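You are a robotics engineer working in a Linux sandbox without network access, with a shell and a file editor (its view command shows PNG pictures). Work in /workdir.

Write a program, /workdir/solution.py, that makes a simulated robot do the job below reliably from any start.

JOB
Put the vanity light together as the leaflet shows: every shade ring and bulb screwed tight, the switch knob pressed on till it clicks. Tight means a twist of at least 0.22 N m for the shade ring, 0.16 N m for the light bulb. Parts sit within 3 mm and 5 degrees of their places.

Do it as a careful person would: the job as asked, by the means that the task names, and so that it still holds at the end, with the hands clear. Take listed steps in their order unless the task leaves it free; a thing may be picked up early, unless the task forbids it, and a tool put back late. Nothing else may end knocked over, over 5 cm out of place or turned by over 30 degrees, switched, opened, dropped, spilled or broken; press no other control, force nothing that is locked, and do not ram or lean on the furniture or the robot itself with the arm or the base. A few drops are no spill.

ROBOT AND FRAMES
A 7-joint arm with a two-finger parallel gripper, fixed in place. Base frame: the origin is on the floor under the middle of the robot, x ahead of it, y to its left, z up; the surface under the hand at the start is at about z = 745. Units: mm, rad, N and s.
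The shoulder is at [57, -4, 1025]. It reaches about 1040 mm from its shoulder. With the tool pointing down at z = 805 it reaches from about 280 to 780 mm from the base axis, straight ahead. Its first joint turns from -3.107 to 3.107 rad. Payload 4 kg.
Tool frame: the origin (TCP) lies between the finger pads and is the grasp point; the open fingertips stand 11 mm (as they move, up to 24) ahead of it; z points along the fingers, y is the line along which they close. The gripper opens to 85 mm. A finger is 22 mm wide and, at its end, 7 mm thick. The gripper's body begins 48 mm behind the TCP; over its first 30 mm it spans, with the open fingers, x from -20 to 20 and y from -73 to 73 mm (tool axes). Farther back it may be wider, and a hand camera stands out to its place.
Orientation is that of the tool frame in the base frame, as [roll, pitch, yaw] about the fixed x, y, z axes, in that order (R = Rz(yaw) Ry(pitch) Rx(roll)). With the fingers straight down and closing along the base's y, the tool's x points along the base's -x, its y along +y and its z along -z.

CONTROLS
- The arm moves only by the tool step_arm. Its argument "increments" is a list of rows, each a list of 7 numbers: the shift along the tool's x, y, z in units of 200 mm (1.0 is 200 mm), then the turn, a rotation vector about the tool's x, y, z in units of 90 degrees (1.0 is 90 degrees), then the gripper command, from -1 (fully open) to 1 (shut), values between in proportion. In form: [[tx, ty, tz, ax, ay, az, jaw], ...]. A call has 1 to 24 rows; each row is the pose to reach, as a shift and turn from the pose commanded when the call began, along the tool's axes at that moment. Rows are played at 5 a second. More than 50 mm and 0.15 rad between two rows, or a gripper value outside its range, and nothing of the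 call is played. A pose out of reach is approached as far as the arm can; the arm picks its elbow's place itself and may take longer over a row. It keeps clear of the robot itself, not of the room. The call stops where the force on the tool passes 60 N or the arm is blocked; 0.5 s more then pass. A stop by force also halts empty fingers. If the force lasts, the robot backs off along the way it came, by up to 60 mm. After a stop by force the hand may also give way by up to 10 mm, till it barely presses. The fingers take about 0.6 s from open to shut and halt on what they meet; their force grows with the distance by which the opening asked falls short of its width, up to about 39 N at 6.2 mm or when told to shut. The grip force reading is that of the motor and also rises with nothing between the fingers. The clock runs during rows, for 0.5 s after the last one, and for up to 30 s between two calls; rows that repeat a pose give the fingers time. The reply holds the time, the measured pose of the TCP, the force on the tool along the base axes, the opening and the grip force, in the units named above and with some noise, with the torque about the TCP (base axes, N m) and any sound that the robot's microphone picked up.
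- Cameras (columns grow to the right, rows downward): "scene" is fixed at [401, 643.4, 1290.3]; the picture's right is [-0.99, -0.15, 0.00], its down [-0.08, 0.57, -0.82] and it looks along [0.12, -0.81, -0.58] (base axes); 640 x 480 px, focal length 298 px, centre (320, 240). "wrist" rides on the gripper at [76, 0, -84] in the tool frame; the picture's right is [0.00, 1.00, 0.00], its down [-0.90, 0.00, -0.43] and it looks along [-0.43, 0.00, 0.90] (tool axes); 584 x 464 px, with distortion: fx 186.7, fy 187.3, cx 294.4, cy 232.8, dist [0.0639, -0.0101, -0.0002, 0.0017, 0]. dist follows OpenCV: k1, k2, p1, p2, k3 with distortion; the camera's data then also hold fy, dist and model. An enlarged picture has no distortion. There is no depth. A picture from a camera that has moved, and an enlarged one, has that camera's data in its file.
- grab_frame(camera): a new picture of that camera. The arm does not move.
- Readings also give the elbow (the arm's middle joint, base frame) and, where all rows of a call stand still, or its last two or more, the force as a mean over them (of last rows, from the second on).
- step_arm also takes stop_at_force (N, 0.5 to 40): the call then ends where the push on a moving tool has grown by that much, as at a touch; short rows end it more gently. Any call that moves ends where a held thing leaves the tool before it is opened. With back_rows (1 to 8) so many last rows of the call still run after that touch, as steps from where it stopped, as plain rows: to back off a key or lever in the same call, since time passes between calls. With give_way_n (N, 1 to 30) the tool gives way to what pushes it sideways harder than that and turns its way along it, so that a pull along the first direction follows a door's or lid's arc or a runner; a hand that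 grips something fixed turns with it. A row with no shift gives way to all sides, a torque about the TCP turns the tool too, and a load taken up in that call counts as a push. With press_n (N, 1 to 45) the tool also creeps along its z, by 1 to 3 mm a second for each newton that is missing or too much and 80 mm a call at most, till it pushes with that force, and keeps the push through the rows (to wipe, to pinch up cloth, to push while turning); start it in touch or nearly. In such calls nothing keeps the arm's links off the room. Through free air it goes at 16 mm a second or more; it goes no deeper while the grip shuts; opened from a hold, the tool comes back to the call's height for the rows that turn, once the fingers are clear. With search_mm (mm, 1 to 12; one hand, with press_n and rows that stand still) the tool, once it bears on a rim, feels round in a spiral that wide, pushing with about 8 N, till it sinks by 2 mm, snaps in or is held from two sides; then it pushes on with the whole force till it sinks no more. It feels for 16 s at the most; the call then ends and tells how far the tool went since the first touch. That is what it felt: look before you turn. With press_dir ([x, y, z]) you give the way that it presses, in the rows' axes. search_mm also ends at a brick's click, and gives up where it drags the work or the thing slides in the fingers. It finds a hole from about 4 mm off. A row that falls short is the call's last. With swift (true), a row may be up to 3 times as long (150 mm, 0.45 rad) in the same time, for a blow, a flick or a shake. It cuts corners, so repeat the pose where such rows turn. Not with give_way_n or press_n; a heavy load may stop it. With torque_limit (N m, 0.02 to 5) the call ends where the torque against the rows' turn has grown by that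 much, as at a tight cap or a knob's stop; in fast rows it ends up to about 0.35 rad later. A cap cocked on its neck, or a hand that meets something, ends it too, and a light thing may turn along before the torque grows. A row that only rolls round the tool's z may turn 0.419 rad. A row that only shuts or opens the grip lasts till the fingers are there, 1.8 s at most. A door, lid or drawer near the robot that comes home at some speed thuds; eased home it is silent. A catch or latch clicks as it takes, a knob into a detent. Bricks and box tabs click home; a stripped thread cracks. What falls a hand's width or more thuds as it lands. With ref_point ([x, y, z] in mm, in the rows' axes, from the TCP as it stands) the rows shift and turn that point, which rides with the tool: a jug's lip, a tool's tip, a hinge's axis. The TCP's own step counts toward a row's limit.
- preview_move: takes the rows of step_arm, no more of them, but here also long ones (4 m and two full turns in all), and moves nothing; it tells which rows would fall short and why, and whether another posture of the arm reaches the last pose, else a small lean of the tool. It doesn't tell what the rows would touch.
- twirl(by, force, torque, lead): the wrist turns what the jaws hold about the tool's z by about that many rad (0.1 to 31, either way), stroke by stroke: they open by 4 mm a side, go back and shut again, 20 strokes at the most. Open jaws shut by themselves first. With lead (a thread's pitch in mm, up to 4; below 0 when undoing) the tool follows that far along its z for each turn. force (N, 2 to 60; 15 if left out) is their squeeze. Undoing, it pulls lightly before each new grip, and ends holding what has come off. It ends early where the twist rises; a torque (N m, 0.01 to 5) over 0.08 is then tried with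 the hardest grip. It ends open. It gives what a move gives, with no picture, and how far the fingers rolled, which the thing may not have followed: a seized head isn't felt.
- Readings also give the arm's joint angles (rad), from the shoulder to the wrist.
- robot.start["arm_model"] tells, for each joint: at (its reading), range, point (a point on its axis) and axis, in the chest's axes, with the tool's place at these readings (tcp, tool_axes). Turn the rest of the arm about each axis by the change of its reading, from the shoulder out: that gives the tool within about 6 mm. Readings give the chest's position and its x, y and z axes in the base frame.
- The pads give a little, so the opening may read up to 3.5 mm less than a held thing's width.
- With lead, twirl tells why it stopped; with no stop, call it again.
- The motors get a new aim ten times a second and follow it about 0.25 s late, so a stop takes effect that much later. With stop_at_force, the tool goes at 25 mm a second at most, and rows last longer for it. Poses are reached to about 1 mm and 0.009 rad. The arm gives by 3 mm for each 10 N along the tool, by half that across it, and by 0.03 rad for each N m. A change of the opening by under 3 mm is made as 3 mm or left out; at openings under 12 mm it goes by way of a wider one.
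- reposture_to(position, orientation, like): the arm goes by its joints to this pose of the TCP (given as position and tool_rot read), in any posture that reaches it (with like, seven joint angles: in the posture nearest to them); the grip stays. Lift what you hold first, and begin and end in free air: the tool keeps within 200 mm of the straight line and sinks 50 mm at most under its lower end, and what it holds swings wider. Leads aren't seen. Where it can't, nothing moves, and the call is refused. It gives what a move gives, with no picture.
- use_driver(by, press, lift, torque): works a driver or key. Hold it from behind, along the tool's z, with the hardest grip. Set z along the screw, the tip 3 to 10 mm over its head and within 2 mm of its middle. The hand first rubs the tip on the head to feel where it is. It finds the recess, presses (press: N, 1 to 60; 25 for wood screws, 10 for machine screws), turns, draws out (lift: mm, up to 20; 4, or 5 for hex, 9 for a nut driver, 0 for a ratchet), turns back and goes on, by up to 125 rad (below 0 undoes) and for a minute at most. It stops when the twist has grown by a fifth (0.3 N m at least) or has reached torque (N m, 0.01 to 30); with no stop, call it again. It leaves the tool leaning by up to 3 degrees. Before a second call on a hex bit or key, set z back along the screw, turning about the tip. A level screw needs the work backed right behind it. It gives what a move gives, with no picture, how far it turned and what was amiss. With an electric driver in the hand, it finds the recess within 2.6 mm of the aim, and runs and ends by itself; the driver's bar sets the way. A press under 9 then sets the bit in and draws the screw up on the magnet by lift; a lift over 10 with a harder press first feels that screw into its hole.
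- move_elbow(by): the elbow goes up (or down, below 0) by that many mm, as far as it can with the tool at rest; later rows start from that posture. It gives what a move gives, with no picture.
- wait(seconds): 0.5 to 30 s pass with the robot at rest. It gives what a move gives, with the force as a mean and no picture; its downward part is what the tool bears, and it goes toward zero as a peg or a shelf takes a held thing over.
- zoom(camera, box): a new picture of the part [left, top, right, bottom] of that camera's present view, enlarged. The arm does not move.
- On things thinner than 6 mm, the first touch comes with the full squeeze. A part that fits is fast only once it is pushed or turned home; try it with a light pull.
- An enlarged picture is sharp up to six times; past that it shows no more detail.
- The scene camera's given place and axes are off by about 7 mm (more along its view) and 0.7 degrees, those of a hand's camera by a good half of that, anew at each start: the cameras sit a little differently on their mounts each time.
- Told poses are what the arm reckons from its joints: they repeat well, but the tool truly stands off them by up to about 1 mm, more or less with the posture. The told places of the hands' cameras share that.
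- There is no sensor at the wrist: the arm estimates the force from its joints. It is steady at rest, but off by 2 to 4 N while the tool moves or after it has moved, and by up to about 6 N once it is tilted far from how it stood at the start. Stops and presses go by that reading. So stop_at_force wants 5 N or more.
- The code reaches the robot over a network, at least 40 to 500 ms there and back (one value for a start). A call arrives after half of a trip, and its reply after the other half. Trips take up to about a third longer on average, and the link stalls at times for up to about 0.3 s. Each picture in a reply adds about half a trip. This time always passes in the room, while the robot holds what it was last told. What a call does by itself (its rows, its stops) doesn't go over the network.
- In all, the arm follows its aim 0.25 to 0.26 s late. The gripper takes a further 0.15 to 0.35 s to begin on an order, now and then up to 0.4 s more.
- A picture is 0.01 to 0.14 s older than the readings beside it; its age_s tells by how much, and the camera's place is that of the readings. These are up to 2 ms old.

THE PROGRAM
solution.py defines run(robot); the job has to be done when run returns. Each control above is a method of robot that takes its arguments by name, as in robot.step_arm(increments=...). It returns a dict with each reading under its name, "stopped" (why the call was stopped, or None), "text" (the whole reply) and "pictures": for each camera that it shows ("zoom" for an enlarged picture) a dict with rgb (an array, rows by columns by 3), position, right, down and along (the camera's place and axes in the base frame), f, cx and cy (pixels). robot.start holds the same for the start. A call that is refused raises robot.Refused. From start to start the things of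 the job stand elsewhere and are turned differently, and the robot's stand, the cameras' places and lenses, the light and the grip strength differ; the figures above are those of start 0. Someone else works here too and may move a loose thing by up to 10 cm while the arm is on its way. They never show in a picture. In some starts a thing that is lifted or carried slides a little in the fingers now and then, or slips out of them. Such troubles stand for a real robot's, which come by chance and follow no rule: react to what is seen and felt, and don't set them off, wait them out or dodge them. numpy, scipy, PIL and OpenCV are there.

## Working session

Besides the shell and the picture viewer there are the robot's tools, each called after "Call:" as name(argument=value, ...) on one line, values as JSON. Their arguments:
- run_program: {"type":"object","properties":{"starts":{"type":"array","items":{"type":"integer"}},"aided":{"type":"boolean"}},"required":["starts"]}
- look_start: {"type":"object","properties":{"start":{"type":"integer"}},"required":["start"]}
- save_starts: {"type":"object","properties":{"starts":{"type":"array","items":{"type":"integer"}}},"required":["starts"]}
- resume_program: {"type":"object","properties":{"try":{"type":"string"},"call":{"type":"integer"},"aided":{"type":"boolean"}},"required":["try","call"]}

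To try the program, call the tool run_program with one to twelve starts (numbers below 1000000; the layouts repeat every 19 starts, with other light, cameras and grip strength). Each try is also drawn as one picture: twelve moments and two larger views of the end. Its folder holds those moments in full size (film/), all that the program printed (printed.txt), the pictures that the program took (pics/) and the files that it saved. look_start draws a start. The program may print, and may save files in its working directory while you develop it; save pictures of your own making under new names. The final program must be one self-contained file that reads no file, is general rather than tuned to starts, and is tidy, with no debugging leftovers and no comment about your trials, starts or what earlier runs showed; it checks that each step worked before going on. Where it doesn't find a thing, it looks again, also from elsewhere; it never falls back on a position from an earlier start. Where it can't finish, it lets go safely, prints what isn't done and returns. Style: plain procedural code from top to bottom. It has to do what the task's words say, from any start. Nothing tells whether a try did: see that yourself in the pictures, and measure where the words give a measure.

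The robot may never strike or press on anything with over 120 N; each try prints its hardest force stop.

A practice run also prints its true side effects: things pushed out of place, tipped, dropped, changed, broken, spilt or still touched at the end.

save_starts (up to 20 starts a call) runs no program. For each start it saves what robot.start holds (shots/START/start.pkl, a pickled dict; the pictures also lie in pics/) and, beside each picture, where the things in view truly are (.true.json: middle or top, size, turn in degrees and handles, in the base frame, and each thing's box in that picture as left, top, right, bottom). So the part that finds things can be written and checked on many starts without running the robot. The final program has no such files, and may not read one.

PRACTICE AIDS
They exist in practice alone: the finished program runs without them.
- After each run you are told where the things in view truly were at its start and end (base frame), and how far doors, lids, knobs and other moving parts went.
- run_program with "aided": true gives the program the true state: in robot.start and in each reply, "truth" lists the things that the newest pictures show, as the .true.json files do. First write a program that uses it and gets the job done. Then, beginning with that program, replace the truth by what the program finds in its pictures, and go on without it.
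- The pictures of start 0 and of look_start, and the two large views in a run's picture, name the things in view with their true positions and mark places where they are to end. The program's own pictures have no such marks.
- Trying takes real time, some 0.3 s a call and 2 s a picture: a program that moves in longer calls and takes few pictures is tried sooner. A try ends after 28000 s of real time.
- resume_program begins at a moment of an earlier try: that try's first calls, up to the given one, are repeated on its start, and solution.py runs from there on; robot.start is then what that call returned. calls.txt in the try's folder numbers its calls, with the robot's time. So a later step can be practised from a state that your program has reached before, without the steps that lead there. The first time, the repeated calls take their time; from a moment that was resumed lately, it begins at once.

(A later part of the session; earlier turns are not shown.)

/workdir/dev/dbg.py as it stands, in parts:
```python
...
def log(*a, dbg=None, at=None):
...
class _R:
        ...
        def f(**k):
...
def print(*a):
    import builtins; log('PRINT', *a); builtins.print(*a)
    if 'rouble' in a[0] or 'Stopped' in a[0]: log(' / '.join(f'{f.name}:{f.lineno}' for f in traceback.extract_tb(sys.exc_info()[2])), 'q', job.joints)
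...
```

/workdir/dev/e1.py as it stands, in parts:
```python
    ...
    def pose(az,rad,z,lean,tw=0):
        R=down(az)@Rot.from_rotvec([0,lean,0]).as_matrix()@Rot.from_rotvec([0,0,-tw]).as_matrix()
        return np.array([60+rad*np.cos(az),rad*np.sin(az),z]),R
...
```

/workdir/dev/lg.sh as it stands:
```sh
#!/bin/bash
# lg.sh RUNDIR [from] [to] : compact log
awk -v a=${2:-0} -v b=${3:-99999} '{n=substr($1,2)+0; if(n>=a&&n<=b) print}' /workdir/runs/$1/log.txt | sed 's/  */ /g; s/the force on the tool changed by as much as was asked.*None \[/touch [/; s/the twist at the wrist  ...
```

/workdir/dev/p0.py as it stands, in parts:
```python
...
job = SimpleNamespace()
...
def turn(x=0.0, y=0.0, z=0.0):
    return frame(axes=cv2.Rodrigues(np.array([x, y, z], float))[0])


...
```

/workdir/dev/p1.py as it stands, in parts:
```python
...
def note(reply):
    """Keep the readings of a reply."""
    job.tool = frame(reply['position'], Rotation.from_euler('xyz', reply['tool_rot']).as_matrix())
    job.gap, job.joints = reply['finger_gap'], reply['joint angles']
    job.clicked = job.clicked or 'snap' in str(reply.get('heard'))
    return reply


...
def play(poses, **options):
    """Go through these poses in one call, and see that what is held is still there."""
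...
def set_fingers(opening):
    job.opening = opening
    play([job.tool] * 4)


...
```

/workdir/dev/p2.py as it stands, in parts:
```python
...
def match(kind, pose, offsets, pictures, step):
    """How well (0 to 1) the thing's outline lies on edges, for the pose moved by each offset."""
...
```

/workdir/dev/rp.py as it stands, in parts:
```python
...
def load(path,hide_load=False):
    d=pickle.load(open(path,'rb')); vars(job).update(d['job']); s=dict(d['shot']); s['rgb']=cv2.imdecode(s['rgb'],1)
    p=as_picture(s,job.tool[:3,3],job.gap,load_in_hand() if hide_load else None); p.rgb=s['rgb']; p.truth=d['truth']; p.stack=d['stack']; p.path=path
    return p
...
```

```bash
cd /workdir; grep -H UNDO runs/026*/log.txt | sed 's/runs.026_start//; s/.log.txt//' | tr -s ' ' | cut -c1-170; n=$(grep "UNDO ring" runs/026_start96/log.txt | sed 's/^\[\([0-9]*\).*/\1/'); bash dev/lg.sh 026_start96 $((n-45)) $((n+20)); awk -v n=$n '$1>=n-32 && $1<=n+10' runs/026_start96/trace.txt | sed 's/ [a-z_<]* {[^}]*} rows [0-9]*//; s/ q \[[^]]*\]//' | cut -c1-190
```

```text
100:[355 827s] UNDO ring [0.08 0. 0.09 0.1 0.11 0.26 0.25 0.22 0.14 0.13 0.1 0.33 0.27 0.33 0.09 0.12 0.15 0.02 0.12]
100:[539 1470s] UNDO bulb [ 0. 0. -0.02 -0.24 -0.47 -0.52 -0.53 -0.51 -0.62 -0.5 -0.47 -0.55 -0.53 -0.43 -0.55 -0.54 -0.53 -0.2 -0.21]
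101:[260 628s] UNDO ring [ 0.14 0. -0.1 -0.3 -0.32 -0.28 -0.2 -0.29 -0.12 -0.19 -0.15 -0.22 -0.22 -0.18 0.18 0.1 0.21 0.19 0.31]
101:[542 1710s] UNDO bulb [ 0. 0. -0.22 -0.32 -0.3 -0.27 -0.34 -0.33 -0.36 -0.32 -0.4 -0.4 -0.41 -0.39 -0.38 -0.38 -0.36 -0.17 -0.24]
102:[265 580s] UNDO ring [-0.01 0. -0.5 -0.56 -0.71 -0.72 -0.61 -0.58 -0.48 -0.48 -0.66 -0.6 -0.52 -0.49 -0.41 -0.42 -0.06 -0.2 -0.14]
102:[466 1340s] UNDO bulb [ 0.02 0. 0. -0.24 -0.22 -0.22 -0.22 -0.14 -0.22 -0.21 -0.18 -0.18 -0.12 -0.07 -0.08 -0.02 -0.23 -0.15 -0.09]
103:[296 755s] UNDO ring [ 0.03 0. 0.18 -0.19 -0.17 -0.31 -0.11 -0.47 -0.55 -0.33 -0.46 -0.46 -0.41 -0.31 -0.47 -0.52 -0.24 -0.1 -0.06]
103:[455 1318s] UNDO bulb [-0.01 0. 0. -0.23 -0.29 -0.27 -0.27 -0.25 -0.25 -0.25 -0.23 -0.22 -0.2 -0.18 -0.2 -0.15 -0.24 -0.16 -0.13]
105:[282 865s] UNDO ring [ 0.2 0. -0.02 -0.14 -0.29 -0.55 -0.59 -0.59 -0.58 -0.57 -0.57 -0.56 -0.48 -0.63 -0.46 -0.44 -0.29 -0.17 -0.16]
105:[397 1309s] UNDO bulb [ 0.01 0. -0.23 -0.34 -0.24 -0.22 -0.29 -0.28 -0.26 -0.25 -0.25 -0.18 -0.25 -0.1 -0.19 -0.16 -0.28 -0.29 -0.17]
106:[267 652s] UNDO ring [ 0.06 0. -0.17 -0.1 -0.35 -0.36 -0.27 -0.33 -0.38 -0.42 -0.45 -0.35 -0.32 -0.48 -0.25 -0.22 -0.42 -0.19 0.04]
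106:[467 1462s] UNDO bulb [ 0.01 0. -0.22 -0.32 -0.28 -0.28 -0.31 -0.32 -0.3 -0.2 -0.2 -0.3 -0.35 -0.38 -0.38 -0.36 -0.36 -0.14 -0.24]
96:[336 675s] UNDO ring [ 0.17 0. -0.29 -0.39 -0.67 -0.71 -0.77 -0.72 -0.73 -0.74 -0.6 -0.68 -0.56 -0.11 -0.14 -0.31 -0.2 -0.15 -0.25]
96:[495 1272s] UNDO bulb [-0.01 0. -0.21 -0.31 -0.3 -0.28 -0.28 -0.26 -0.24 -0.26 -0.24 -0.26 -0.26 -0.28 -0.3 -0.26 -0.31 -0.16 -0.1 ]
97:[342 931s] UNDO ring [-0.1 0. -0.56 -0.68 -0.69 -0.83 -0.8 -0.83 -0.95 -1.01 -1.03 -0.98 -1.02 -1.1 -0.85 -0.92 -0.68 -0.46 -0.42]
97:[458 1351s] UNDO bulb [ 0. 0. -0.21 -0.22 -0.24 -0.24 -0.26 -0.25 -0.23 -0.24 -0.25 -0.29 -0.28 -0.22 -0.3 -0.3 -0.34 -0.14 -0.05]
98:[328 757s] UNDO ring [ 0.39 0. -0.03 -0.3 -0.51 -0.44 -0.3 -0.47 -0.54 -0.53 -0.6 -0.23 -0.37 -0.64 -0.52 -0.49 -0.07 0.13 0.17]
98:[552 1425s] UNDO bulb [ 0. 0. -0.02 -0.28 -0.28 -0.26 -0.24 -0.27 -0.34 -0.19 -0.16 -0.19 -0.24 -0.19 -0.21 -0.24 -0.22 -0.38 -0.11]
99:[312 710s] UNDO ring [ 0.04 0. 0.01 -0.2 -0.68 -0.75 -0.88 -0.93 -0.91 -0.79 -0.81 -0.9 -0.78 -0.82 -1.01 -0.7 -0.48 -0.18 -0.09]
99:[470 1279s] UNDO bulb [ 0. 0. -0.01 -0.29 -0.27 -0.32 -0.32 -0.36 -0.35 -0.34 -0.35 -0.32 -0.31 -0.32 -0.28 -0.28 -0.13 -0.04 0. ]
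[295 502s] hold ring 0.85 [ 0.44 -0.18 -0.76] [ 0.02 -0.03 -0. ]
[296 502s] place ring [-0.25 0.01 0. ] 0.04
[300 511s] >> step_arm stopped in row 20: the force on the tool changed by as much as was ask None [611.1, 270.1, 826.0] [-1.1, 0.0, -0.3] 48.0
[300 511s] put on ring [0.54 0.2 1.01]
[305 517s] inspect ring 0.96 [-0.25 0.15 9.13] [ 0.85 0.06 -0.02]
[311 590s] twirl 14.0 None [ 0.17 -0.02 -5.84] 70.8
[312 630s] twirl 5.1 TIGHT [ 0.07 -0.52 -7.24] 71.2
[313 642s] twirl 0.02 TIGHT [-0.13 -0.62 -7.14] 70.4
[336 675s] UNDO ring [ 0.17 0. -0.29 -0.39 -0.67 -0.71 -0.77 -0.72 -0.73 -0.74 -0.6 -0.68 -0.56 -0.11 -0.14 -0.31 -0.2 -0.15 -0.25]
[344 703s] twirl 0.37 TIGHT [-0.18 -0.07 0.39] 71.2
[349 708s] inspect ring 0.76 [-0.16 0.01 -0.41] [ 1.08 -0.29 -0.05]
[352 712s] track [0, 1, 2]
[352 712s] bar [-0.19 -0.04] 0.02 100.01
[352 712s] bring ring [(0.4, ([480., 430.]), 0), (0.4, ([483., 345.]), 0)]
[355 716s] confirm ring 0.85 [0.18 0.02 0.31]
[355 716s] confirm ring 0.89 [-0.02 0.13 0.48]
[355 716s] confirm bulb 0.84 [-0.41 -0.07 0.04]
[355 716s] confirm ring 0.89 [-0.01 -0.01 -0. ]
304 516.8 step_arm p [596.9, 255.8, 857.3] F [-0.2, -0.9, 0.7] T [0.39, -0.17, 0.03] gap 58.0 ff 0.1 None None
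305 516.8 zoom p None F None T None gap None ff None q None None None
306 519.1 step_arm p [596.9, 255.8, 857.2] F [-0.4, -0.9, 0.6] T [0.4, -0.19, 0.02] gap 64.0 ff 0.1 None None
308 520.5 step_arm p [611.3, 270.6, 877.9] F [0.1, 0.5, 0.6] T [0.02, -0.13, 0.15] gap 64.0 ff 0.0 None None
309 523.8 step_arm p [611.7, 270.5, 853.3] F [-0.3, -0.5, 1.2] T [0.22, -0.1, 0.04] gap 64.0 ff 0.1 None None
310 527.1 step_arm p [611.2, 270.7, 827.4] F [0.4, -1.2, 0.9] T [0.26, 0.08, 0.04] gap 64.0 ff 0.2 None None
311 589.6 twirl p [611.5, 270.8, 822.1] F [-1.1, -0.3, -0.3] T [-0.01, -0.22, -0.07] gap 70.8 ff 0.0 None None
312 630.2 twirl p [611.4, 270.3, 820.7] F [-0.3, 1.1, 0.9] T [-0.11, -0.08, 0.01] gap 71.2 ff 0.2 the twist at the wrist rose to the torque asked for None
313 642.3 twirl p [611.2, 270.2, 820.8] F [-1.3, -1.3, 0.9] T [0.27, -0.15, 0.04] gap 70.4 ff 0.0 the twist at the wrist rose to the torque asked for None
314 643.8 step_arm p [611.2, 270.2, 820.8] F [-1.3, -1.4, 0.8] T [0.28, -0.15, 0.05] gap 67.2 ff 0.1 None None
315 646.1 step_arm p [611.3, 270.2, 871.0] F [-2.4, -0.1, -1.2] T [0.13, -0.43, -0.05] gap 67.2 ff 0.1 None None
316 648.4 step_arm p [611.1, 270.9, 818.7] F [0.4, -1.0, 1.4] T [0.21, -0.04, 0.27] gap 67.2 ff 0.0 None None
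317 650.5 step_arm p [611.3, 270.5, 819.2] F [-1.2, -3.8, 2.0] T [0.48, -0.05, 0.27] gap 47.2 ff 43.4 None None
318 651.8 step_arm p [611.3, 270.5, 819.2] F [-0.6, -3.6, 1.8] T [0.32, 0.09, 0.48] gap 47.2 ff 43.5 None None
319 653.1 step_arm p [611.3, 270.5, 819.2] F [-0.9, -3.9, 1.6] T [0.47, -0.03, 0.31] gap 47.2 ff 43.5 None None
320 654.4 step_arm p [611.2, 270.5, 819.2] F [-0.5, -3.7, 1.6] T [0.57, 0.04, 0.02] gap 47.2 ff 43.6 None None
321 655.7 step_arm p [611.2, 270.5, 819.2] F [-1.0, -3.4, 1.8] T [0.32, 0.05, -0.08] gap 47.2 ff 43.4 None None
322 657.0 step_arm p [611.3, 270.6, 819.2] F [-0.9, -3.1, 1.7] T [0.17, 0.0, -0.36] gap 47.2 ff 43.2 None None
323 658.3 step_arm p [611.6, 270.6, 819.2] F [0.8, -1.4, 1.1] T [0.33, 0.0, -0.4] gap 47.2 ff 44.0 None None
324 659.6 step_arm p [611.6, 270.6, 819.2] F [0.8, -1.1, 1.0] T [0.37, 0.07, -0.46] gap 47.2 ff 43.8 None None
325 660.9 step_arm p [611.6, 270.6, 819.2] F [2.9, -0.9, 0.8] T [0.2, 0.0, -0.41] gap 47.2 ff 43.9 None None
326 662.2 step_arm p [611.5, 270.6, 819.2] F [2.8, -0.9, 0.5] T [0.24, -0.06, -0.42] gap 47.2 ff 44.0 None None
327 663.5 step_arm p [611.5, 270.6, 819.2] F [2.7, -0.6, 0.7] T [0.15, -0.01, -0.43] gap 47.2 ff 43.3 None None
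328 664.8 step_arm p [611.5, 270.6, 819.2] F [2.7, -0.6, 1.0] T [0.14, -0.04, -0.29] gap 47.2 ff 43.6 None None
329 666.1 step_arm p [611.5, 270.6, 819.2] F [2.9, -0.6, 0.9] T [0.35, -0.03, -0.37] gap 47.2 ff 44.1 None None
330 667.4 step_arm p [611.5, 270.6, 819.2] F [4.8, -0.2, -0.2] T [0.65, -0.09, -0.25] gap 47.2 ff 44.1 None None
331 668.7 step_arm p [611.4, 270.6, 819.2] F [4.7, -0.4, -0.1] T [0.59, -0.13, 0.2] gap 47.2 ff 44.2 None None
332 670.0 step_arm p [611.5, 270.6, 819.2] F [4.5, -0.5, -0.2] T [0.48, -0.25, 0.17] gap 47.2 ff 43.9 None None
333 671.3 step_arm p [611.5, 270.6, 819.2] F [4.9, -0.2, 0.0] T [0.47, -0.11, 0.0] gap 47.2 ff 43.8 None None
334 672.6 step_arm p [611.5, 270.6, 819.2] F [4.6, 1.1, 0.8] T [0.19, -0.18, 0.11] gap 47.2 ff 43.7 None None
335 673.9 step_arm p [611.4, 270.5, 819.2] F [5.2, 0.0, 1.4] T [0.21, -0.07, 0.16] gap 47.2 ff 44.1 None None
336 675.1 step_arm p [611.3, 270.5, 819.3] F [3.9, 0.8, 0.4] T [0.3, -0.22, 0.06] gap 47.2 ff 43.4 None None
337 677.9 step_arm p [611.3, 270.5, 819.3] F [-1.4, 1.1, 0.8] T [0.02, -0.1, 0.09] gap 68.4 ff 0.0 None None
338 680.2 step_arm p [609.6, 269.5, 868.5] F [-0.8, -0.1, -0.6] T [0.06, -0.28, 0.05] gap 68.4 ff 0.1 None None
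339 682.1 step_arm p [608.7, 269.6, 868.4] F [-1.2, 0.5, -0.2] T [-0.02, -0.3, 0.11] gap 64.4 ff 0.1 None None
341 683.6 step_arm p [611.6, 270.6, 868.4] F [-0.8, 0.0, 0.0] T [0.01, -0.18, 0.08] gap 64.4 ff 0.0 None None
342 686.9 step_arm p [611.3, 270.5, 843.8] F [-0.2, 1.0, 1.2] T [-0.1, -0.21, 0.15] gap 64.4 ff 0.0 None None
343 690.2 step_arm p [611.2, 270.5, 818.7] F [0.3, -0.4, 0.5] T [0.17, -0.05, 0.04] gap 64.4 ff 0.0 None None
344 703.2 twirl p [611.0, 270.5, 819.2] F [0.5, 1.0, 1.0] T [0.0, -0.02, 0.06] gap 71.2 ff 0.0 the twist at the wrist rose to the torque asked for None
345 704.7 step_arm p [610.9, 270.6, 819.4] F [0.3, 1.0, 0.8] T [-0.01, -0.05, 0.06] gap 68.4 ff 0.0 None None
346 707.0 step_arm p [611.0, 270.2, 869.4] F [0.2, -0.7, 0.1] T [0.31, 0.11, -0.12] gap 68.4 ff 0.0 None None
```

```bash
cd /workdir; python3 - <<'E'
import pickle,glob
fs=sorted(glob.glob('runs/025_start88/z*.pkl'),key=lambda f:int(f.split('/z')[1][:-4]))
import sys
sys.path.insert(0,'dev')
z=pickle.load(open(fs[-1],'rb'))
for t in z['truth'][:14]: print(t)
E
ls runs/026_start96 | grep -v "^[dz][0-9]"; cat runs/026_start96/printed.txt | head -30
```

```text
{'name': 'lamp bar', 'centre': [565.0, 270.0, 781.0], 'size': [569.0, 124.0, 72.0], 'yaw': -90.0, 'tilt': 0, 'foot_top_z': [745.0, 817.0]}
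{'name': 'glass shade', 'centre': [566.0, 270.0, 809.0], 'size': [155.0, 134.0, 60.0], 'yaw': -30.0, 'tilt': 0, 'foot_top_z': [779.0, 839.0]}
{'name': 'glass shade', 'centre': [565.0, 431.0, 809.0], 'size': [155.0, 134.0, 60.0], 'yaw': -30.0, 'tilt': 0, 'foot_top_z': [779.0, 839.0]}
{'name': 'glass shade', 'centre': [565.0, 111.0, 809.0], 'size': [155.0, 134.0, 60.0], 'yaw': -90.0, 'tilt': 0, 'foot_top_z': [779.0, 839.0]}
{'name': 'shade ring', 'centre': [565.0, 270.0, 797.0], 'size': [47.0, 47.0, 30.0], 'yaw': 90.0, 'tilt': 0, 'foot_top_z': [782.0, 812.0]}
{'name': 'light bulb', 'centre': [565.0, 430.0, 835.0], 'size': [47.0, 47.0, 83.0], 'yaw': 164.0, 'tilt': 0, 'foot_top_z': [794.0, 876.0]}
{'name': 'shade ring', 'centre': [565.0, 430.0, 797.0], 'size': [47.0, 47.0, 30.0], 'yaw': 127.0, 'tilt': 0, 'foot_top_z': [782.0, 812.0]}
{'name': 'light bulb', 'centre': [565.0, 110.0, 835.0], 'size': [47.0, 47.0, 83.0], 'yaw': -104.0, 'tilt': 0, 'foot_top_z': [794.0, 876.0]}
{'name': 'shade ring', 'centre': [565.0, 110.0, 797.0], 'size': [47.0, 47.0, 30.0], 'yaw': 65.0, 'tilt': 0, 'foot_top_z': [782.0, 812.0]}
{'name': 'light bulb', 'centre': [565.0, 270.0, 835.0], 'size': [47.0, 47.0, 83.0], 'yaw': 123.0, 'tilt': 0, 'foot_top_z': [794.0, 876.0]}
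{'name': 'switch knob', 'centre': [565.0, 18.0, 783.0], 'size': [24.0, 24.0, 22.0], 'yaw': 46.0, 'tilt': 0, 'foot_top_z': [772.0, 794.0]}
{'name': 'leaflet', 'centre': [800.0, 325.0, 878.0], 'size': [420.0, 193.0, 265.0], 'yaw': -91.0, 'tilt': 0, 'foot_top_z': [745.0, 1010.0]}
{'name': 'bulb holder', 'centre': [410.0, 140.0, 756.0], 'size': [210.0, 60.0, 22.0], 'yaw': -90.0, 'tilt': 0, 'foot_top_z': [745.0, 767.0]}
calls.txt
film
film.png
log.txt
pics
printed.txt
solution.py
trace.txt
Trouble: the knob is not home.
Trouble: the knob is not home.
The vanity light is assembled.
```

```bash
cd /workdir; for s in 100 101; do n=$(grep "UNDO ring" runs/026_start$s/log.txt | sed 's/^\[\([0-9]*\).*/\1/'); bash dev/lg.sh 026_start$s $((n-42)) $((n+15)); awk -v n=$n '$1>=n-27 && $1<=n+9' runs/026_start$s/trace.txt | sed 's/ [a-z_<]* {[^}]*} rows [0-9]*//; s/ q \[.*, \([-0-9.]*\)\] / q7 \1 /; s/the twist at the wrist rose to the torque asked for/TIGHT/; s/step_arm//' | cut -c1-130; done
```

```text
[314 661s] hold ring 0.82 [-0.16 0.37 -0. ] [ 0.12 -0.46 0. ]
[315 661s] place ring [-0.35 0.07 0. ] 0.12
[319 669s] >> step_arm stopped in row 20: the force on the tool changed by as much as was ask None [615.0, 170.2, 825.5] [-0.2, -0.5, 0.8] 48.0
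[319 669s] put on ring [0.04 0.07 0.69]
[324 675s] inspect ring 0.91 [0.19 0.13 8.71] [ 0.13 0.41 -0.14]
[330 750s] twirl 14.0 None [-0.32 0.1 -4.89] 70.8
[331 781s] twirl 4.56 TIGHT [-0.52 0.1 -6.49] 70.8
[332 794s] twirl 0.12 TIGHT [-0.42 0.4 -6.39] 71.1
[355 827s] UNDO ring [0.08 0. 0.09 0.1 0.11 0.26 0.25 0.22 0.14 0.13 0.1 0.33 0.27 0.33 0.09 0.12 0.15 0.02 0.12]
[364 862s] twirl 0.78 TIGHT [-0.29 0.21 0.91] 71.1
[365 874s] twirl 0.0 TIGHT [-0.49 0.41 0.81] 70.5
[370 880s] inspect ring 0.82 [ 0.1 0.07 -0.4 ] [ 0.77 -0.82 0.02]
328 682.0  p [615.1, 170.3, 852.2] F [0.6, -0.3, 0.4] T [0.03, -0.12, -0.04] gap 63.9 ff 0.1 q7 0.223 None None
329 685.4  p [614.7, 169.4, 828.3] F [0.1, -0.1, 0.8] T [0.13, -0.06, -0.03] gap 63.9 ff 0.2 q7 0.222 None None
330 750.2 twirl p [614.6, 170.1, 822.7] F [0.5, -0.3, -0.8] T [-0.02, -0.02, 0.12] gap 70.8 ff 0.0 q7 -1.035 None None
331 780.7 twirl p [614.4, 170.1, 821.1] F [0.1, -0.7, -0.7] T [0.0, -0.13, -0.15] gap 70.8 ff 0.0 q7 -1.916 TIGHT None
332 793.7 twirl p [614.5, 170.4, 821.2] F [0.1, 0.2, -0.1] T [-0.25, -0.1, -0.05] gap 71.1 ff 0.0 q7 -2.014 TIGHT None
333 795.2  p [614.5, 170.4, 821.2] F [0.1, 0.2, 0.0] T [-0.24, -0.1, -0.04] gap 68.4 ff 0.0 q7 -2.014 None None
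334 797.5  p [614.3, 170.1, 871.0] F [0.2, -0.7, -0.5] T [0.06, -0.35, -0.15] gap 68.4 ff 0.0 q7 -2.039 None None
335 799.8  p [615.0, 169.8, 819.0] F [0.7, -1.0, -0.5] T [0.18, -0.05, -0.09] gap 68.4 ff 0.0 q7 -2.014 None None
336 801.7  p [614.9, 170.3, 819.2] F [-0.1, 0.1, 0.4] T [0.06, 0.07, -0.12] gap 47.1 ff 41.6 q7 -2.019 None None
337 803.0  p [614.9, 170.3, 819.2] F [0.6, -0.1, -0.4] T [0.06, -0.02, -0.12] gap 47.1 ff 41.1 q7 -2.019 None None
338 804.5  p [614.9, 170.3, 819.2] F [-1.1, -0.2, 0.6] T [0.15, -0.36, -0.2] gap 47.1 ff 41.7 q7 -2.019 None None
339 805.8  p [614.9, 170.3, 819.2] F [1.4, 0.0, -0.1] T [0.0, -0.21, -0.11] gap 47.1 ff 41.8 q7 -2.007 None None
340 807.1  p [614.9, 170.2, 819.2] F [-0.2, 0.5, 1.0] T [-0.07, 0.0, -0.1] gap 47.1 ff 41.1 q7 -2.007 None None
341 808.4  p [614.9, 170.3, 819.2] F [-0.7, 0.5, 1.2] T [-0.2, -0.09, -0.09] gap 47.1 ff 41.5 q7 -2.0 None None
342 809.7  p [614.9, 170.3, 819.2] F [-0.3, -0.2, -0.1] T [-0.01, -0.21, 0.06] gap 47.1 ff 41.2 q7 -1.997 None None
343 811.0  p [614.8, 170.4, 819.5] F [-0.5, -0.2, -0.1] T [-0.07, -0.34, 0.05] gap 47.1 ff 41.6 q7 -1.998 None None
344 812.3  p [614.8, 170.4, 819.5] F [-1.0, -0.1, 1.0] T [-0.22, -0.2, 0.02] gap 47.1 ff 41.0 q7 -1.986 None None
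345 813.6  p [614.8, 170.3, 819.5] F [-1.1, -0.1, 1.5] T [-0.36, -0.12, -0.06] gap 47.1 ff 41.9 q7 -1.976 None None
346 814.9  p [614.8, 170.3, 819.5] F [-1.3, -0.1, 2.3] T [-0.33, -0.08, -0.07] gap 47.1 ff 41.5 q7 -1.976 None None
347 816.2  p [614.8, 170.3, 819.5] F [-0.7, -0.5, 1.1] T [-0.13, -0.35, -0.1] gap 47.1 ff 41.6 q7 -1.976 None None
348 817.6  p [614.8, 170.3, 819.5] F [-1.4, 0.9, 4.2] T [-0.1, 0.1, 0.13] gap 47.1 ff 41.5 q7 -1.963 None None
349 818.9  p [614.8, 170.3, 819.5] F [-1.9, 0.7, 4.7] T [-0.09, 0.09, 0.07] gap 47.1 ff 41.8 q7 -1.963 None None
350 820.2  p [614.8, 170.3, 819.5] F [-1.6, 0.4, 3.7] T [-0.03, -0.37, 0.13] gap 47.1 ff 41.2 q7 -1.955 None None
351 821.5  p [614.8, 170.3, 819.5] F [-3.2, -0.3, 4.4] T [-0.16, -0.27, -0.11] gap 47.1 ff 41.7 q7 -1.948 None None
352 822.8  p [614.9, 170.3, 819.5] F [-3.7, -0.4, 6.1] T [-0.18, -0.23, -0.08] gap 47.1 ff 41.4 q7 -1.948 None None
353 824.1  p [614.8, 170.3, 819.5] F [-2.3, -0.1, 6.1] T [-0.07, -0.07, -0.05] gap 47.1 ff 41.3 q7 -1.908 None None
354 825.5  p [614.8, 170.3, 819.5] F [-4.3, 0.1, 7.9] T [-0.29, -0.3, -0.18] gap 47.1 ff 41.9 q7 -1.845 None None
355 826.8  p [614.8, 170.3, 819.5] F [-3.4, -0.5, 6.8] T [-0.06, -0.19, -0.08] gap 47.1 ff 41.5 q7 -1.763 None None
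356 829.5  p [614.8, 170.3, 819.6] F [0.3, 0.0, -0.2] T [-0.16, -0.1, 0.16] gap 68.4 ff 0.0 q7 -1.763 None None
357 831.9  p [615.9, 169.9, 864.5] F [0.3, -0.4, -0.4] T [0.1, -0.26, -0.12] gap 68.4 ff 0.1 q7 -2.039 None None
358 833.0  p [614.2, 169.7, 869.0] F [0.7, 0.2, 0.2] T [0.0, -0.14, -0.15] gap 68.4 ff 0.0 q7 -2.037 None None
359 834.9  p [614.2, 169.8, 868.9] F [0.7, 0.2, 0.2] T [-0.01, -0.15, -0.14] gap 64.5 ff 0.1 q7 -2.037 None None
361 839.1  p [615.1, 170.6, 868.9] F [0.2, -0.1, -0.6] T [-0.03, -0.23, 0.03] gap 64.5 ff 0.0 q7 -1.325 None None
362 842.5  p [615.0, 169.9, 843.5] F [0.4, 0.6, 0.1] T [-0.04, -0.06, 0.06] gap 64.5 ff 0.1 q7 -1.316 None None
363 845.8  p [614.6, 170.8, 819.8] F [0.7, -0.7, -0.9] T [0.0, -0.12, 0.08] gap 64.5 ff 0.0 q7 -1.297 None None
364 861.5 twirl p [614.5, 170.4, 819.8] F [0.0, 0.3, 0.1] T [-0.07, -0.24, 0.08] gap 71.1 ff 0.0 q7 -1.175 TIGHT None
[219 454s] hold ring 0.88 [ 0.11 0.17 -0.38] [-0.07 -0.37 -0. ]
[220 454s] place ring [0.22 0.19 0. ] -0.5
[224 464s] >> step_arm stopped in row 20: the force on the tool changed by as much as was ask None [682.8, 186.3, 825.8] [1.6, -1.7, 0.7] 47.6
[224 464s] put on ring [-0.04 0.35 0.75]
[229 471s] inspect ring 0.91 [-0.03 0.07 9.18] [ 0.29 0.48 -0.06]
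[235 546s] twirl 14.0 None [-0.28 0. -6.06] 70.7
[236 576s] twirl 4.38 TIGHT [-0.28 0.6 -7.86] 70.7
[237 589s] twirl 0.02 TIGHT [-0.18 0.6 -7.46] 70.5
[260 628s] UNDO ring [ 0.14 0. -0.1 -0.3 -0.32 -0.28 -0.2 -0.29 -0.12 -0.19 -0.15 -0.22 -0.22 -0.18 0.18 0.1 0.21 0.19 0.31]
[268 659s] twirl 0.19 TIGHT [-0.51 0.03 0.42] 70.5
[273 666s] inspect ring 0.84 [0.44 0.19 1.36] [ 0.68 -0.32 -0.03]
233 479.6  p [683.2, 186.2, 852.8] F [-0.4, -1.5, 0.3] T [0.27, 0.05, 0.1] gap 64.7 ff 0.0 q7 0.18 None None
234 483.1  p [683.5, 186.4, 827.5] F [-0.3, -1.7, -1.2] T [0.26, 0.12, 0.1] gap 64.7 ff 0.0 q7 0.185 None None
235 545.9 twirl p [682.8, 186.3, 821.8] F [2.3, -1.6, -1.3] T [0.22, 0.4, 0.06] gap 70.7 ff 0.2 q7 -1.114 None None
236 576.1 twirl p [682.8, 186.9, 820.0] F [-0.9, -2.2, -0.1] T [0.42, 0.03, 0.0] gap 70.7 ff 0.1 q7 -1.873 TIGHT None
237 589.0 twirl p [682.9, 186.9, 820.4] F [1.1, -1.3, -0.8] T [0.22, 0.29, 0.05] gap 70.5 ff 0.1 q7 -1.998 TIGHT None
238 590.7  p [682.9, 186.9, 820.3] F [1.1, -1.1, -0.9] T [0.19, 0.3, 0.04] gap 67.1 ff 0.0 q7 -1.998 None None
239 593.2  p [682.7, 187.1, 870.6] F [0.7, -1.4, 0.4] T [0.22, 0.33, -0.15] gap 67.1 ff 0.0 q7 -2.004 None None
240 595.8  p [682.3, 186.0, 818.5] F [1.8, -2.8, -1.2] T [0.59, 0.48, 0.1] gap 67.1 ff 0.0 q7 -1.983 None None
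241 597.9  p [682.7, 186.0, 817.7] F [2.1, -2.3, -0.1] T [0.51, 0.98, 0.21] gap 47.3 ff 44.6 q7 -1.988 None None
242 599.5  p [682.7, 186.0, 817.6] F [0.7, -2.4, -1.2] T [0.32, -0.07, -0.02] gap 47.3 ff 44.7 q7 -1.988 None None
243 601.7  p [682.7, 186.0, 817.7] F [2.0, -2.4, -2.7] T [0.38, 0.12, -0.16] gap 47.3 ff 44.7 q7 -1.99 None None
244 603.3  p [682.7, 186.0, 817.7] F [2.3, -2.3, -5.2] T [0.39, 0.14, -0.26] gap 47.3 ff 44.5 q7 -1.988 None None
245 604.9  p [682.7, 186.0, 817.8] F [1.7, -2.4, -3.7] T [0.35, 0.18, -0.46] gap 47.3 ff 44.2 q7 -1.986 None None
246 606.4  p [682.7, 186.0, 817.9] F [2.0, -1.9, -1.2] T [0.37, 0.81, -0.48] gap 47.3 ff 44.9 q7 -1.972 None None
247 608.0  p [682.7, 186.0, 817.9] F [2.2, -1.7, -1.0] T [0.39, 0.91, -0.44] gap 47.3 ff 44.6 q7 -1.962 None None
248 609.6  p [682.7, 185.9, 818.0] F [0.6, -2.2, -1.1] T [0.24, -0.16, -0.36] gap 47.3 ff 44.9 q7 -1.958 None None
249 611.1  p [682.7, 186.0, 818.0] F [-1.7, -3.6, -1.1] T [0.26, -0.1, -0.45] gap 47.3 ff 44.6 q7 -1.955 None None
250 612.7  p [682.7, 185.9, 818.0] F [-0.9, -3.8, 0.2] T [0.36, 1.02, -0.28] gap 47.3 ff 45.2 q7 -1.948 None None
251 614.2  p [682.7, 186.1, 818.0] F [-0.6, -3.9, -0.2] T [0.33, 1.0, -0.35] gap 47.3 ff 44.9 q7 -1.948 None None
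252 615.7  p [682.7, 186.0, 818.0] F [-1.0, -3.9, -0.2] T [0.32, 1.05, -0.31] gap 47.3 ff 44.8 q7 -1.939 None None
253 617.3  p [682.8, 186.1, 817.9] F [1.6, -3.0, 0.2] T [0.33, 1.1, -0.38] gap 47.3 ff 45.0 q7 -1.934 None None
254 618.8  p [682.8, 186.1, 817.8] F [2.6, -2.5, 1.5] T [0.33, 1.11, -0.38] gap 47.3 ff 45.1 q7 -1.93 None None
255 620.3  p [682.8, 186.0, 817.6] F [0.7, -2.4, 0.7] T [0.27, 0.02, -0.34] gap 47.6 ff 44.8 q7 -1.911 None None
256 621.8  p [682.7, 186.1, 817.5] F [1.2, -2.4, 0.6] T [0.2, 0.1, 0.02] gap 47.3 ff 44.9 q7 -1.911 None None
257 623.4  p [682.8, 186.2, 817.4] F [2.9, -1.6, 0.4] T [0.31, 0.98, -0.06] gap 47.3 ff 45.3 q7 -1.916 None None
258 624.9  p [682.9, 186.1, 817.4] F [2.5, -1.7, 0.3] T [0.22, 1.0, 0.05] gap 47.3 ff 44.6 q7 -1.88 None None
259 626.4  p [682.8, 186.2, 817.4] F [4.6, -1.4, -1.9] T [0.37, 0.68, 0.03] gap 47.3 ff 45.4 q7 -1.803 None None
260 627.9  p [682.8, 186.1, 817.4] F [5.8, -0.5, -2.3] T [0.24, 0.78, 0.15] gap 47.3 ff 44.8 q7 -1.717 None None
261 631.2  p [682.6, 186.2, 816.6] F [0.8, -2.1, -2.3] T [0.27, 0.36, 0.11] gap 68.4 ff 0.1 q7 -1.716 None None
262 633.7  p [682.1, 186.1, 869.7] F [0.7, -1.1, -1.3] T [0.13, 0.21, -0.05] gap 68.4 ff 0.1 q7 -2.0 None None
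263 635.6  p [682.0, 186.2, 869.5] F [0.7, -0.9, -1.4] T [0.11, 0.2, -0.05] gap 64.5 ff 0.1 q7 -2.0 None None
265 639.0  p [683.0, 186.1, 868.6] F [0.1, -1.0, -1.8] T [0.09, 0.15, 0.12] gap 64.5 ff 0.1 q7 -1.389 None None
266 642.5  p [683.0, 185.7, 843.4] F [1.2, -1.5, 0.1] T [0.26, 0.37, 0.17] gap 64.5 ff 0.1 q7 -1.382 None None
267 646.1  p [682.7, 186.3, 818.6] F [0.1, -1.6, 0.2] T [0.23, 0.08, 0.15] gap 64.5 ff 0.0 q7 -1.377 None None
268 659.2 twirl p [682.5, 186.3, 819.1] F [0.6, -2.2, 0.0] T [0.46, 0.28, -0.02] gap 70.5 ff 0.0 q7 -1.62 TIGHT None
269 660.9  p [682.5, 186.3, 819.1] F [0.6, -2.1, 0.0] T [0.45, 0.28, -0.03] gap 67.1 ff 0.0 q7 -1.62 None None
```

```bash
cd /workdir; cat > dev/y14.py <<'E'
import sys,glob,re,pickle,numpy as np,os
for r in sorted(glob.glob('runs/'+sys.argv[1])):
    if not os.path.exists(r+'/log.txt'): continue
    L=open(r+'/log.txt').read().splitlines()
    last=None; tw=[]; out=[]
    for l in L:
        m=re.match(r'\[(\d+) \d+s\] inspect (ring|bulb)',l)
        if m:
            n=int(m[1]); kind=m[2]
            z=pickle.load(open(f'{r}/z{n:03d}.pkl','rb'))
            cur=None
            if z['truth']:
                j=z['job']; parts=[p for p in j['parts'] if p.kind==kind and p.socket is not None and not p.done]
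                if parts:
                    P=parts[0].pose[:2,3]
                    ts=[t for t in z['truth'] if t['name'].endswith(kind)]
                    t=min(ts,key=lambda t:np.linalg.norm(np.array(t['centre'][:2])-P))
                    cur=t['yaw']
            if tw:
                d=None if cur is None or last is None else (last-cur+180)%360-180
                out.append(f'{kind[0]} {sum(tw):.2f}({"+".join(f"{t:.2f}" for t in tw[1:])}) {d}')
            tw=[]; last=cur
        m=re.match(r'\[(\d+) \d+s\] twirl ([-\d.]+)',l)
        if m: tw.append(float(m[2]))
    print(r[5:],' | '.join(out))
E
python3 dev/y14.py '02[2-6]_*' | cut -c1-230
```

```text
022_start44 r 19.03(5.01+0.02) 9.0 | r 18.76(4.76+0.00) 9.0 | r 19.24(5.22+0.02) 10.0 | b 18.84(4.80+0.04) -1.0 | b 18.73(4.71+0.02) -1.0 | b 18.75(4.71+0.04) 0.0
022_start45 r 18.42(4.40+0.02) 8.0 | r 0.14() -1.0 | r 18.78(4.76+0.02) 11.0 | r 0.00() 0.0
022_start46 r 22.98(4.57+1.82+2.57+0.02) 9.0 | r 4.17(0.02) 0.0 | r 0.02() 0.0 | r 25.32(6.96+4.36+0.00) 9.0 | r 20.07(6.07+0.00) 9.0
022_start48 r 18.76(4.76+0.00) 11.0 | r 19.06(5.06+0.00) 11.0 | r 0.02() 0.0 | r 18.59(4.57+0.02) 10.0 | b 18.77(4.73+0.04) -1.0 | b 18.63(4.61+0.02) -1.0 | b 18.73(4.71+0.02) -1.0
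022_start49 r 18.59(4.57+0.02) 10.0 | r 22.61(4.76+2.64+1.19+0.02) 11.0 | r 18.91(4.89+0.02) 11.0 | b 18.23(4.21+0.02) 0.0 | b 18.54(4.52+0.02) -1.0 | b 18.54(4.52+0.02) -2.0
022_start50 r 18.42(4.40+0.02) 10.0 | r 18.40(4.38+0.02) 10.0 | r 18.94(4.92+0.02) 11.0 | b 18.40(4.38+0.02) -1.0 | b 18.73(4.71+0.02) -1.0 | b 18.56(4.54+0.02) 0.0
022_start51 r 18.96(4.94+0.02) 11.0 | r 19.13(4.85+0.28) 11.0 | r 18.52(4.40+0.12) 8.0 | b 18.93(4.89+0.04) -2.0 | b 18.64(4.62+0.02) -1.0
022_start52 r 21.70(4.76+2.64+0.30) 9.0 | r 26.68(5.10+4.21+3.35+0.02) 9.0 | r 1.33(0.02) 0.0 | r 1.71(0.30) 0.0 | r 0.37() 0.0 | r 18.57(4.57+0.00) 8.0 | b 18.26(4.22+0.04) -1.0 | b 18.66(4.62+0.04) -1.0 | b 18.58(4.54+0.04) -1.0
022_start53 r 25.43(8.43+2.98+0.02) 10.0 | r 18.78(4.76+0.02) 9.0 | r 19.43(5.41+0.02) 9.0 | b 18.60(4.56+0.04) -1.0 | b 18.75(4.71+0.04) -2.0 | b 18.25(4.21+0.04) -2.0
022_start54 r 19.12(5.10+0.02) 11.0 | r 18.77(4.75+0.02) 10.0 | r 18.96(4.94+0.02) 11.0 | b 18.56(4.54+0.02) -1.0 | b 18.64(4.62+0.02) -1.0 | b 18.73(4.71+0.02) -1.0
022_start55 r 19.11(4.87+0.24) 10.0 | r 19.10(5.10+0.00) 10.0
022_start66 r 18.94(4.94+0.00) 9.0 | r 0.28() 0.0
023_start56 r 18.58(4.56+0.02) 10.0 | r 18.58(4.56+0.02) 11.0 | r 18.92(4.90+0.02) 10.0 | b 18.87(4.85+0.02) 0.0 | b 18.70(4.68+0.02) -1.0 | b 18.72(4.70+0.02) -1.0
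023_start57 r 19.06(5.04+0.02) 11.0 | r 18.92(4.92+0.00) 11.0 | r 18.92(4.92+0.00) 12.0 | b 18.73(4.71+0.02) -1.0 | b 18.43(4.43+0.00) -1.0 | b 18.47(4.45+0.02) -1.0
023_start58 r 19.03(5.01+0.02) 10.0 | r 18.75(4.73+0.02) 11.0 | r 19.24(5.03+0.21) 10.0 | b 18.91(4.89+0.02) 0.0 | b 18.65(4.61+0.04) -2.0 | b 18.84(4.82+0.02) -2.0
023_start59 r 19.06(5.04+0.02) 10.0 | r 18.73(4.71+0.02) 10.0 | r 18.64(4.62+0.02) 10.0 | b 18.77(4.73+0.04) -2.0 | b 18.75(4.71+0.04) -1.0 | b 18.56(4.54+0.02) -1.0
023_start60 r 27.75(5.18+8.55+0.02) 9.0 | r 18.78(4.76+0.02) 8.0 | r 19.31(4.94+0.37) 9.0 | b 18.89(4.87+0.02) -1.0 | b 18.73(4.71+0.02) 0.0 | b 18.91(4.89+0.02) -1.0
023_start61 r 18.96(4.94+0.02) 11.0 | r 18.99(4.97+0.02) 5.0 | r 18.90(4.90+0.00) 11.0 | b 18.57(4.57+0.00) -1.0 | b 18.87(4.87+0.00) -1.0 | b 18.75(4.71+0.04) -1.0
023_start62 r 18.96(4.94+0.02) 10.0 | r 18.80(4.80+0.00) 10.0 | r 18.94(4.92+0.02) 10.0 | b 18.58(4.56+0.02) -1.0 | b 18.47(4.45+0.02) -2.0 | b 18.73(4.71+0.02) -1.0
023_start64 r 18.91(4.70+0.21) 9.0 | r 18.76(4.76+0.00) 10.0 | r 18.97(4.97+0.00) 11.0 | b 18.75(4.71+0.04) -2.0 | b 18.84(4.82+0.02) -1.0 | b 18.71(4.71+0.04) -1.0
023_start65 r 18.59(4.38+0.21) 11.0 | r 18.73(4.73+0.00) 11.0 | r 19.32(5.08+0.24) 10.0 | b 18.56(4.54+0.02) -2.0 | b 18.47(4.43+0.04) -1.0 | b 18.45(4.43+0.02) -2.0
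023_start70 r 18.77(4.75+0.02) 9.0 | r 22.38(5.20+3.16+0.02) 9.0 | r 18.94(4.92+0.02) 9.0 | b 18.65(4.61+0.04) -2.0 | b 18.91(4.89+0.02) -1.0 | b 18.58(4.54+0.04) -2.0
023_start74 r 18.91(4.89+0.02) 10.0 | r 18.99(4.97+0.02) 10.0 | r 18.76(4.76+0.00) 10.0 | b 18.73(4.71+0.02) -3.0 | b 18.68(4.64+0.04) -3.0 | b 18.75(4.71+0.04) -1.0
023_start85 
024_start104 r 19.06(5.04+0.02) 10.0 | r 19.40(5.38+0.02) 11.0 | r 19.19(5.17+0.02) 10.0 | b 18.75(4.71+0.04) -2.0 | b 18.56(6.46+0.02) -1.0 | b 18.58(4.56+0.02) -1.0
024_start76 r 19.05(5.03+0.02) 10.0 | r 79.32(14.00+13.79+12.57+12.57+12.39) -127.0 | r 77.02(12.92+12.57+12.57+12.39+12.57) 88.0
024_start77 r 18.91(4.89+0.02) 10.0 | r 19.13(5.11+0.02) 11.0 | r 18.89(4.89+0.00) 11.0 | b 18.45(4.43+0.02) -1.0 | b 18.65(4.61+0.04) -1.0 | b 18.84(4.82+0.02) -1.0
024_start78 
024_start79 
024_start80 r 22.87(4.76+1.26+2.83+0.02) 9.0 | r 18.94(4.92+0.02) 10.0 | r 20.31(4.76+1.55+0.00) 10.0 | b 18.93(4.89+0.04) -1.0 | b 18.77(4.73+0.04) -1.0 | b 18.75(4.71+0.04) -1.0
024_start81 
024_start82 
024_start83 r 18.75(4.75+0.00) 10.0 | r 19.38(5.36+0.02) 11.0 | r 18.87(4.85+0.02) 11.0 | b 18.82(4.80+0.02) -2.0
024_start84 
025_start86 r 18.40(4.40+0.00) 9.0 | r 19.03(4.75+0.28) 10.0
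025_start87 r 18.66(4.64+0.02) 11.0
025_start88 r 18.78(4.76+0.02) 10.0 | r 18.96(4.68+0.28) 11.0 | r 18.90(4.90+0.00) 10.0 | b 18.42(4.40+0.02) -1.0 | b 18.73(4.71+0.02) -1.0 | b 18.56(4.54+0.02) -2.0
025_start89 r 18.70(4.68+0.02) 10.0 | r 18.91(4.89+0.02) 11.0 | r 18.78(4.76+0.02) 11.0 | b 18.45(4.45+0.00) -1.0 | b 18.47(4.45+0.02) -2.0 | b 18.56(4.54+0.02) -1.0
025_start90 r 18.76(4.76+0.00) 10.0 | r 18.61(4.59+0.02) None | r 18.96(4.94+0.02) 11.0 | b 18.76(4.76+0.00) -1.0 | b 18.66(4.62+0.04) -1.0 | b 18.54(4.54+0.00) -1.0
025_start91 r 18.99(4.97+0.02) 12.0
025_start92 r 20.08(4.89+1.19+0.00) None
025_start93 r 18.59(4.59+0.00) 11.0 | r 18.78(4.78+0.00) 11.0
025_start94 r 18.96(4.94+0.02) 10.0 | r 18.59(4.57+0.02) 10.0
025_start95 r 24.40(4.59+5.79+0.02) None | r 18.96(4.94+0.02) None | r 18.87(4.85+0.02) 11.0 | b 18.56(6.34+0.00) -1.0 | b 0.04() 0.0 | b 18.49(4.45+0.04) -3.0 | b 18.58(4.56+0.02) -1.0
026_start100 r 18.92(4.92+0.00) None | r 19.46(4.56+0.12+0.78+0.00) None | r 18.92(4.92+0.00) None | b 18.79(4.75+0.04) None | b 18.75(4.54+0.02+0.19) None | b 18.73(4.71+0.02) None
026_start101 r 18.59(4.38+0.02+0.19) None | r 18.75(4.75+0.00) None | r 18.75(4.75+0.00) None | b 18.86(4.82+0.04) None | b 18.73(4.71+0.02) None | b 18.94(4.71+0.04+0.19) None
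026_start102 r 19.67(5.11+0.21+0.35) None | r 18.75(4.75+0.00) None | r 19.24(5.03+0.21) None | b 18.73(4.71+0.02) None | b 18.75(4.54+0.02+0.19) None | b 18.52(4.71+0.02) None
026_start103 r 23.41(5.06+4.33+0.02) None | r 19.18(4.97+0.02+0.19) None | r 19.10(5.08+0.02) None | b 18.54(4.54+0.00) None | b 19.08(4.87+0.02+0.19) None | b 18.87(4.87+0.00) None
026_start105 r 19.41(5.39+0.02) None | r 28.60(8.69+2.65+1.48+1.41+0.02+0.35) None | r 19.24(5.24+0.00) None | b 18.94(4.73+0.02+0.19) None | b 18.66(4.62+0.04) None | b 18.56(4.54+0.02) None
026_start106 r 32.62(10.84+1.01+6.75+0.02+0.00) None | r 26.11(4.76+7.33+0.02) None | r 19.29(5.27+0.02) None | b 18.24(4.22+0.02) None | b 18.75(4.52+0.04+0.19) None | b 18.91(4.89+0.02) None
026_start96 r 19.49(5.10+0.02+0.37) None | r 19.17(5.15+0.02) None | r 18.94(4.73+0.21) None | b 18.65(4.45+0.02+0.18) None | b 18.65(4.61+0.04) None | b 18.84(4.82+0.02) None
026_start97 r 18.89(4.89+0.00) None | r 18.94(4.94+0.00) None | r 19.27(5.06+0.02+0.19) None | b 18.75(4.73+0.02) None | b 18.92(4.71+0.02+0.19) None | b 18.56(4.54+0.02) None
026_start98 r 18.92(4.92+0.00) None | r 18.97(4.76+0.02+0.19) None | r 18.95(4.76+0.19) None | b 18.80(4.78+0.02) None | b 18.82(4.61+0.02+0.19) None | b 18.56(4.54+0.02) None
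026_start99 r 18.96(4.94+0.02) None | r 19.00(4.80+0.02+0.18) None | r 18.78(4.76+0.02) None | b 18.59(4.57+0.02) None | b 18.62(4.43+0.00+0.19) None | b 18.58(4.54+0.04) None
```

```bash
cd /workdir; cp solution.py dev/sol_026.py; sed -n '324,334p' runs/026_start100/calls.txt | cut -c1-160; cat > dev/t7.py <<'E'


def yaws(kind, p):
    r = job.robot.zoom(camera='wrist', box=[146, 20, 438, 252])
    ts = [t for t in r['truth'] if t['name'].endswith(kind)]
    t = min(ts, key=lambda t: norm(np.array(t['centre'][:2]) - p))
    return t['yaw'], t['centre'][2]

def run(robot):
    vars(job).update(robot=robot, held=None, clicked=False, opening=70.0, shoulder=np.array([57., -4, 1025]))
    note(robot.wait(seconds=0.5))
    p = job.tool[:2, 3].copy(); kind = 'ring' if job.tool[2, 3] < 835 else 'bulb'
    print('start', job.tool[:3, 3], job.joints, yaws(kind, p))
    if STOP: return
    base = job.tool
    for sign in (1, -1, 1):
        base = job.tool
        print('free', sign, [play([base @ turn(z=sign * a)] * 3)['torque'][2] for a in np.arange(1, 6) * 0.02])
    set_fingers(0.0)
    base = job.tool; q0 = job.joints[6]
    for a in np.r_[np.arange(0, 16) * 0.02, 0.36, 0.42, 0.5, 0.6, 0.7, 0.8]:
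        r = play([base @ turn(z=a)] * 3)
        print(f'{a:.2f} q {q0 - job.joints[6]:.3f} T {r["torque"]} F {r["force"]} gap {job.gap} ff {r["finger_force"]}', yaws(kind, p), r.get('heard'))
STOP = False
E
cat dev/p0.py dev/p1.py dev/t7.py > solution.py
```

```text
324 675.3 s zoom
325 677.2 s step_arm
326 677.4 s preview_move
327 678.7 s step_arm
328 682.0 s step_arm
329 685.4 s step_arm
330 750.2 s twirl
331 780.7 s twirl
332 793.7 s twirl
333 795.2 s step_arm
334 797.5 s step_arm
```

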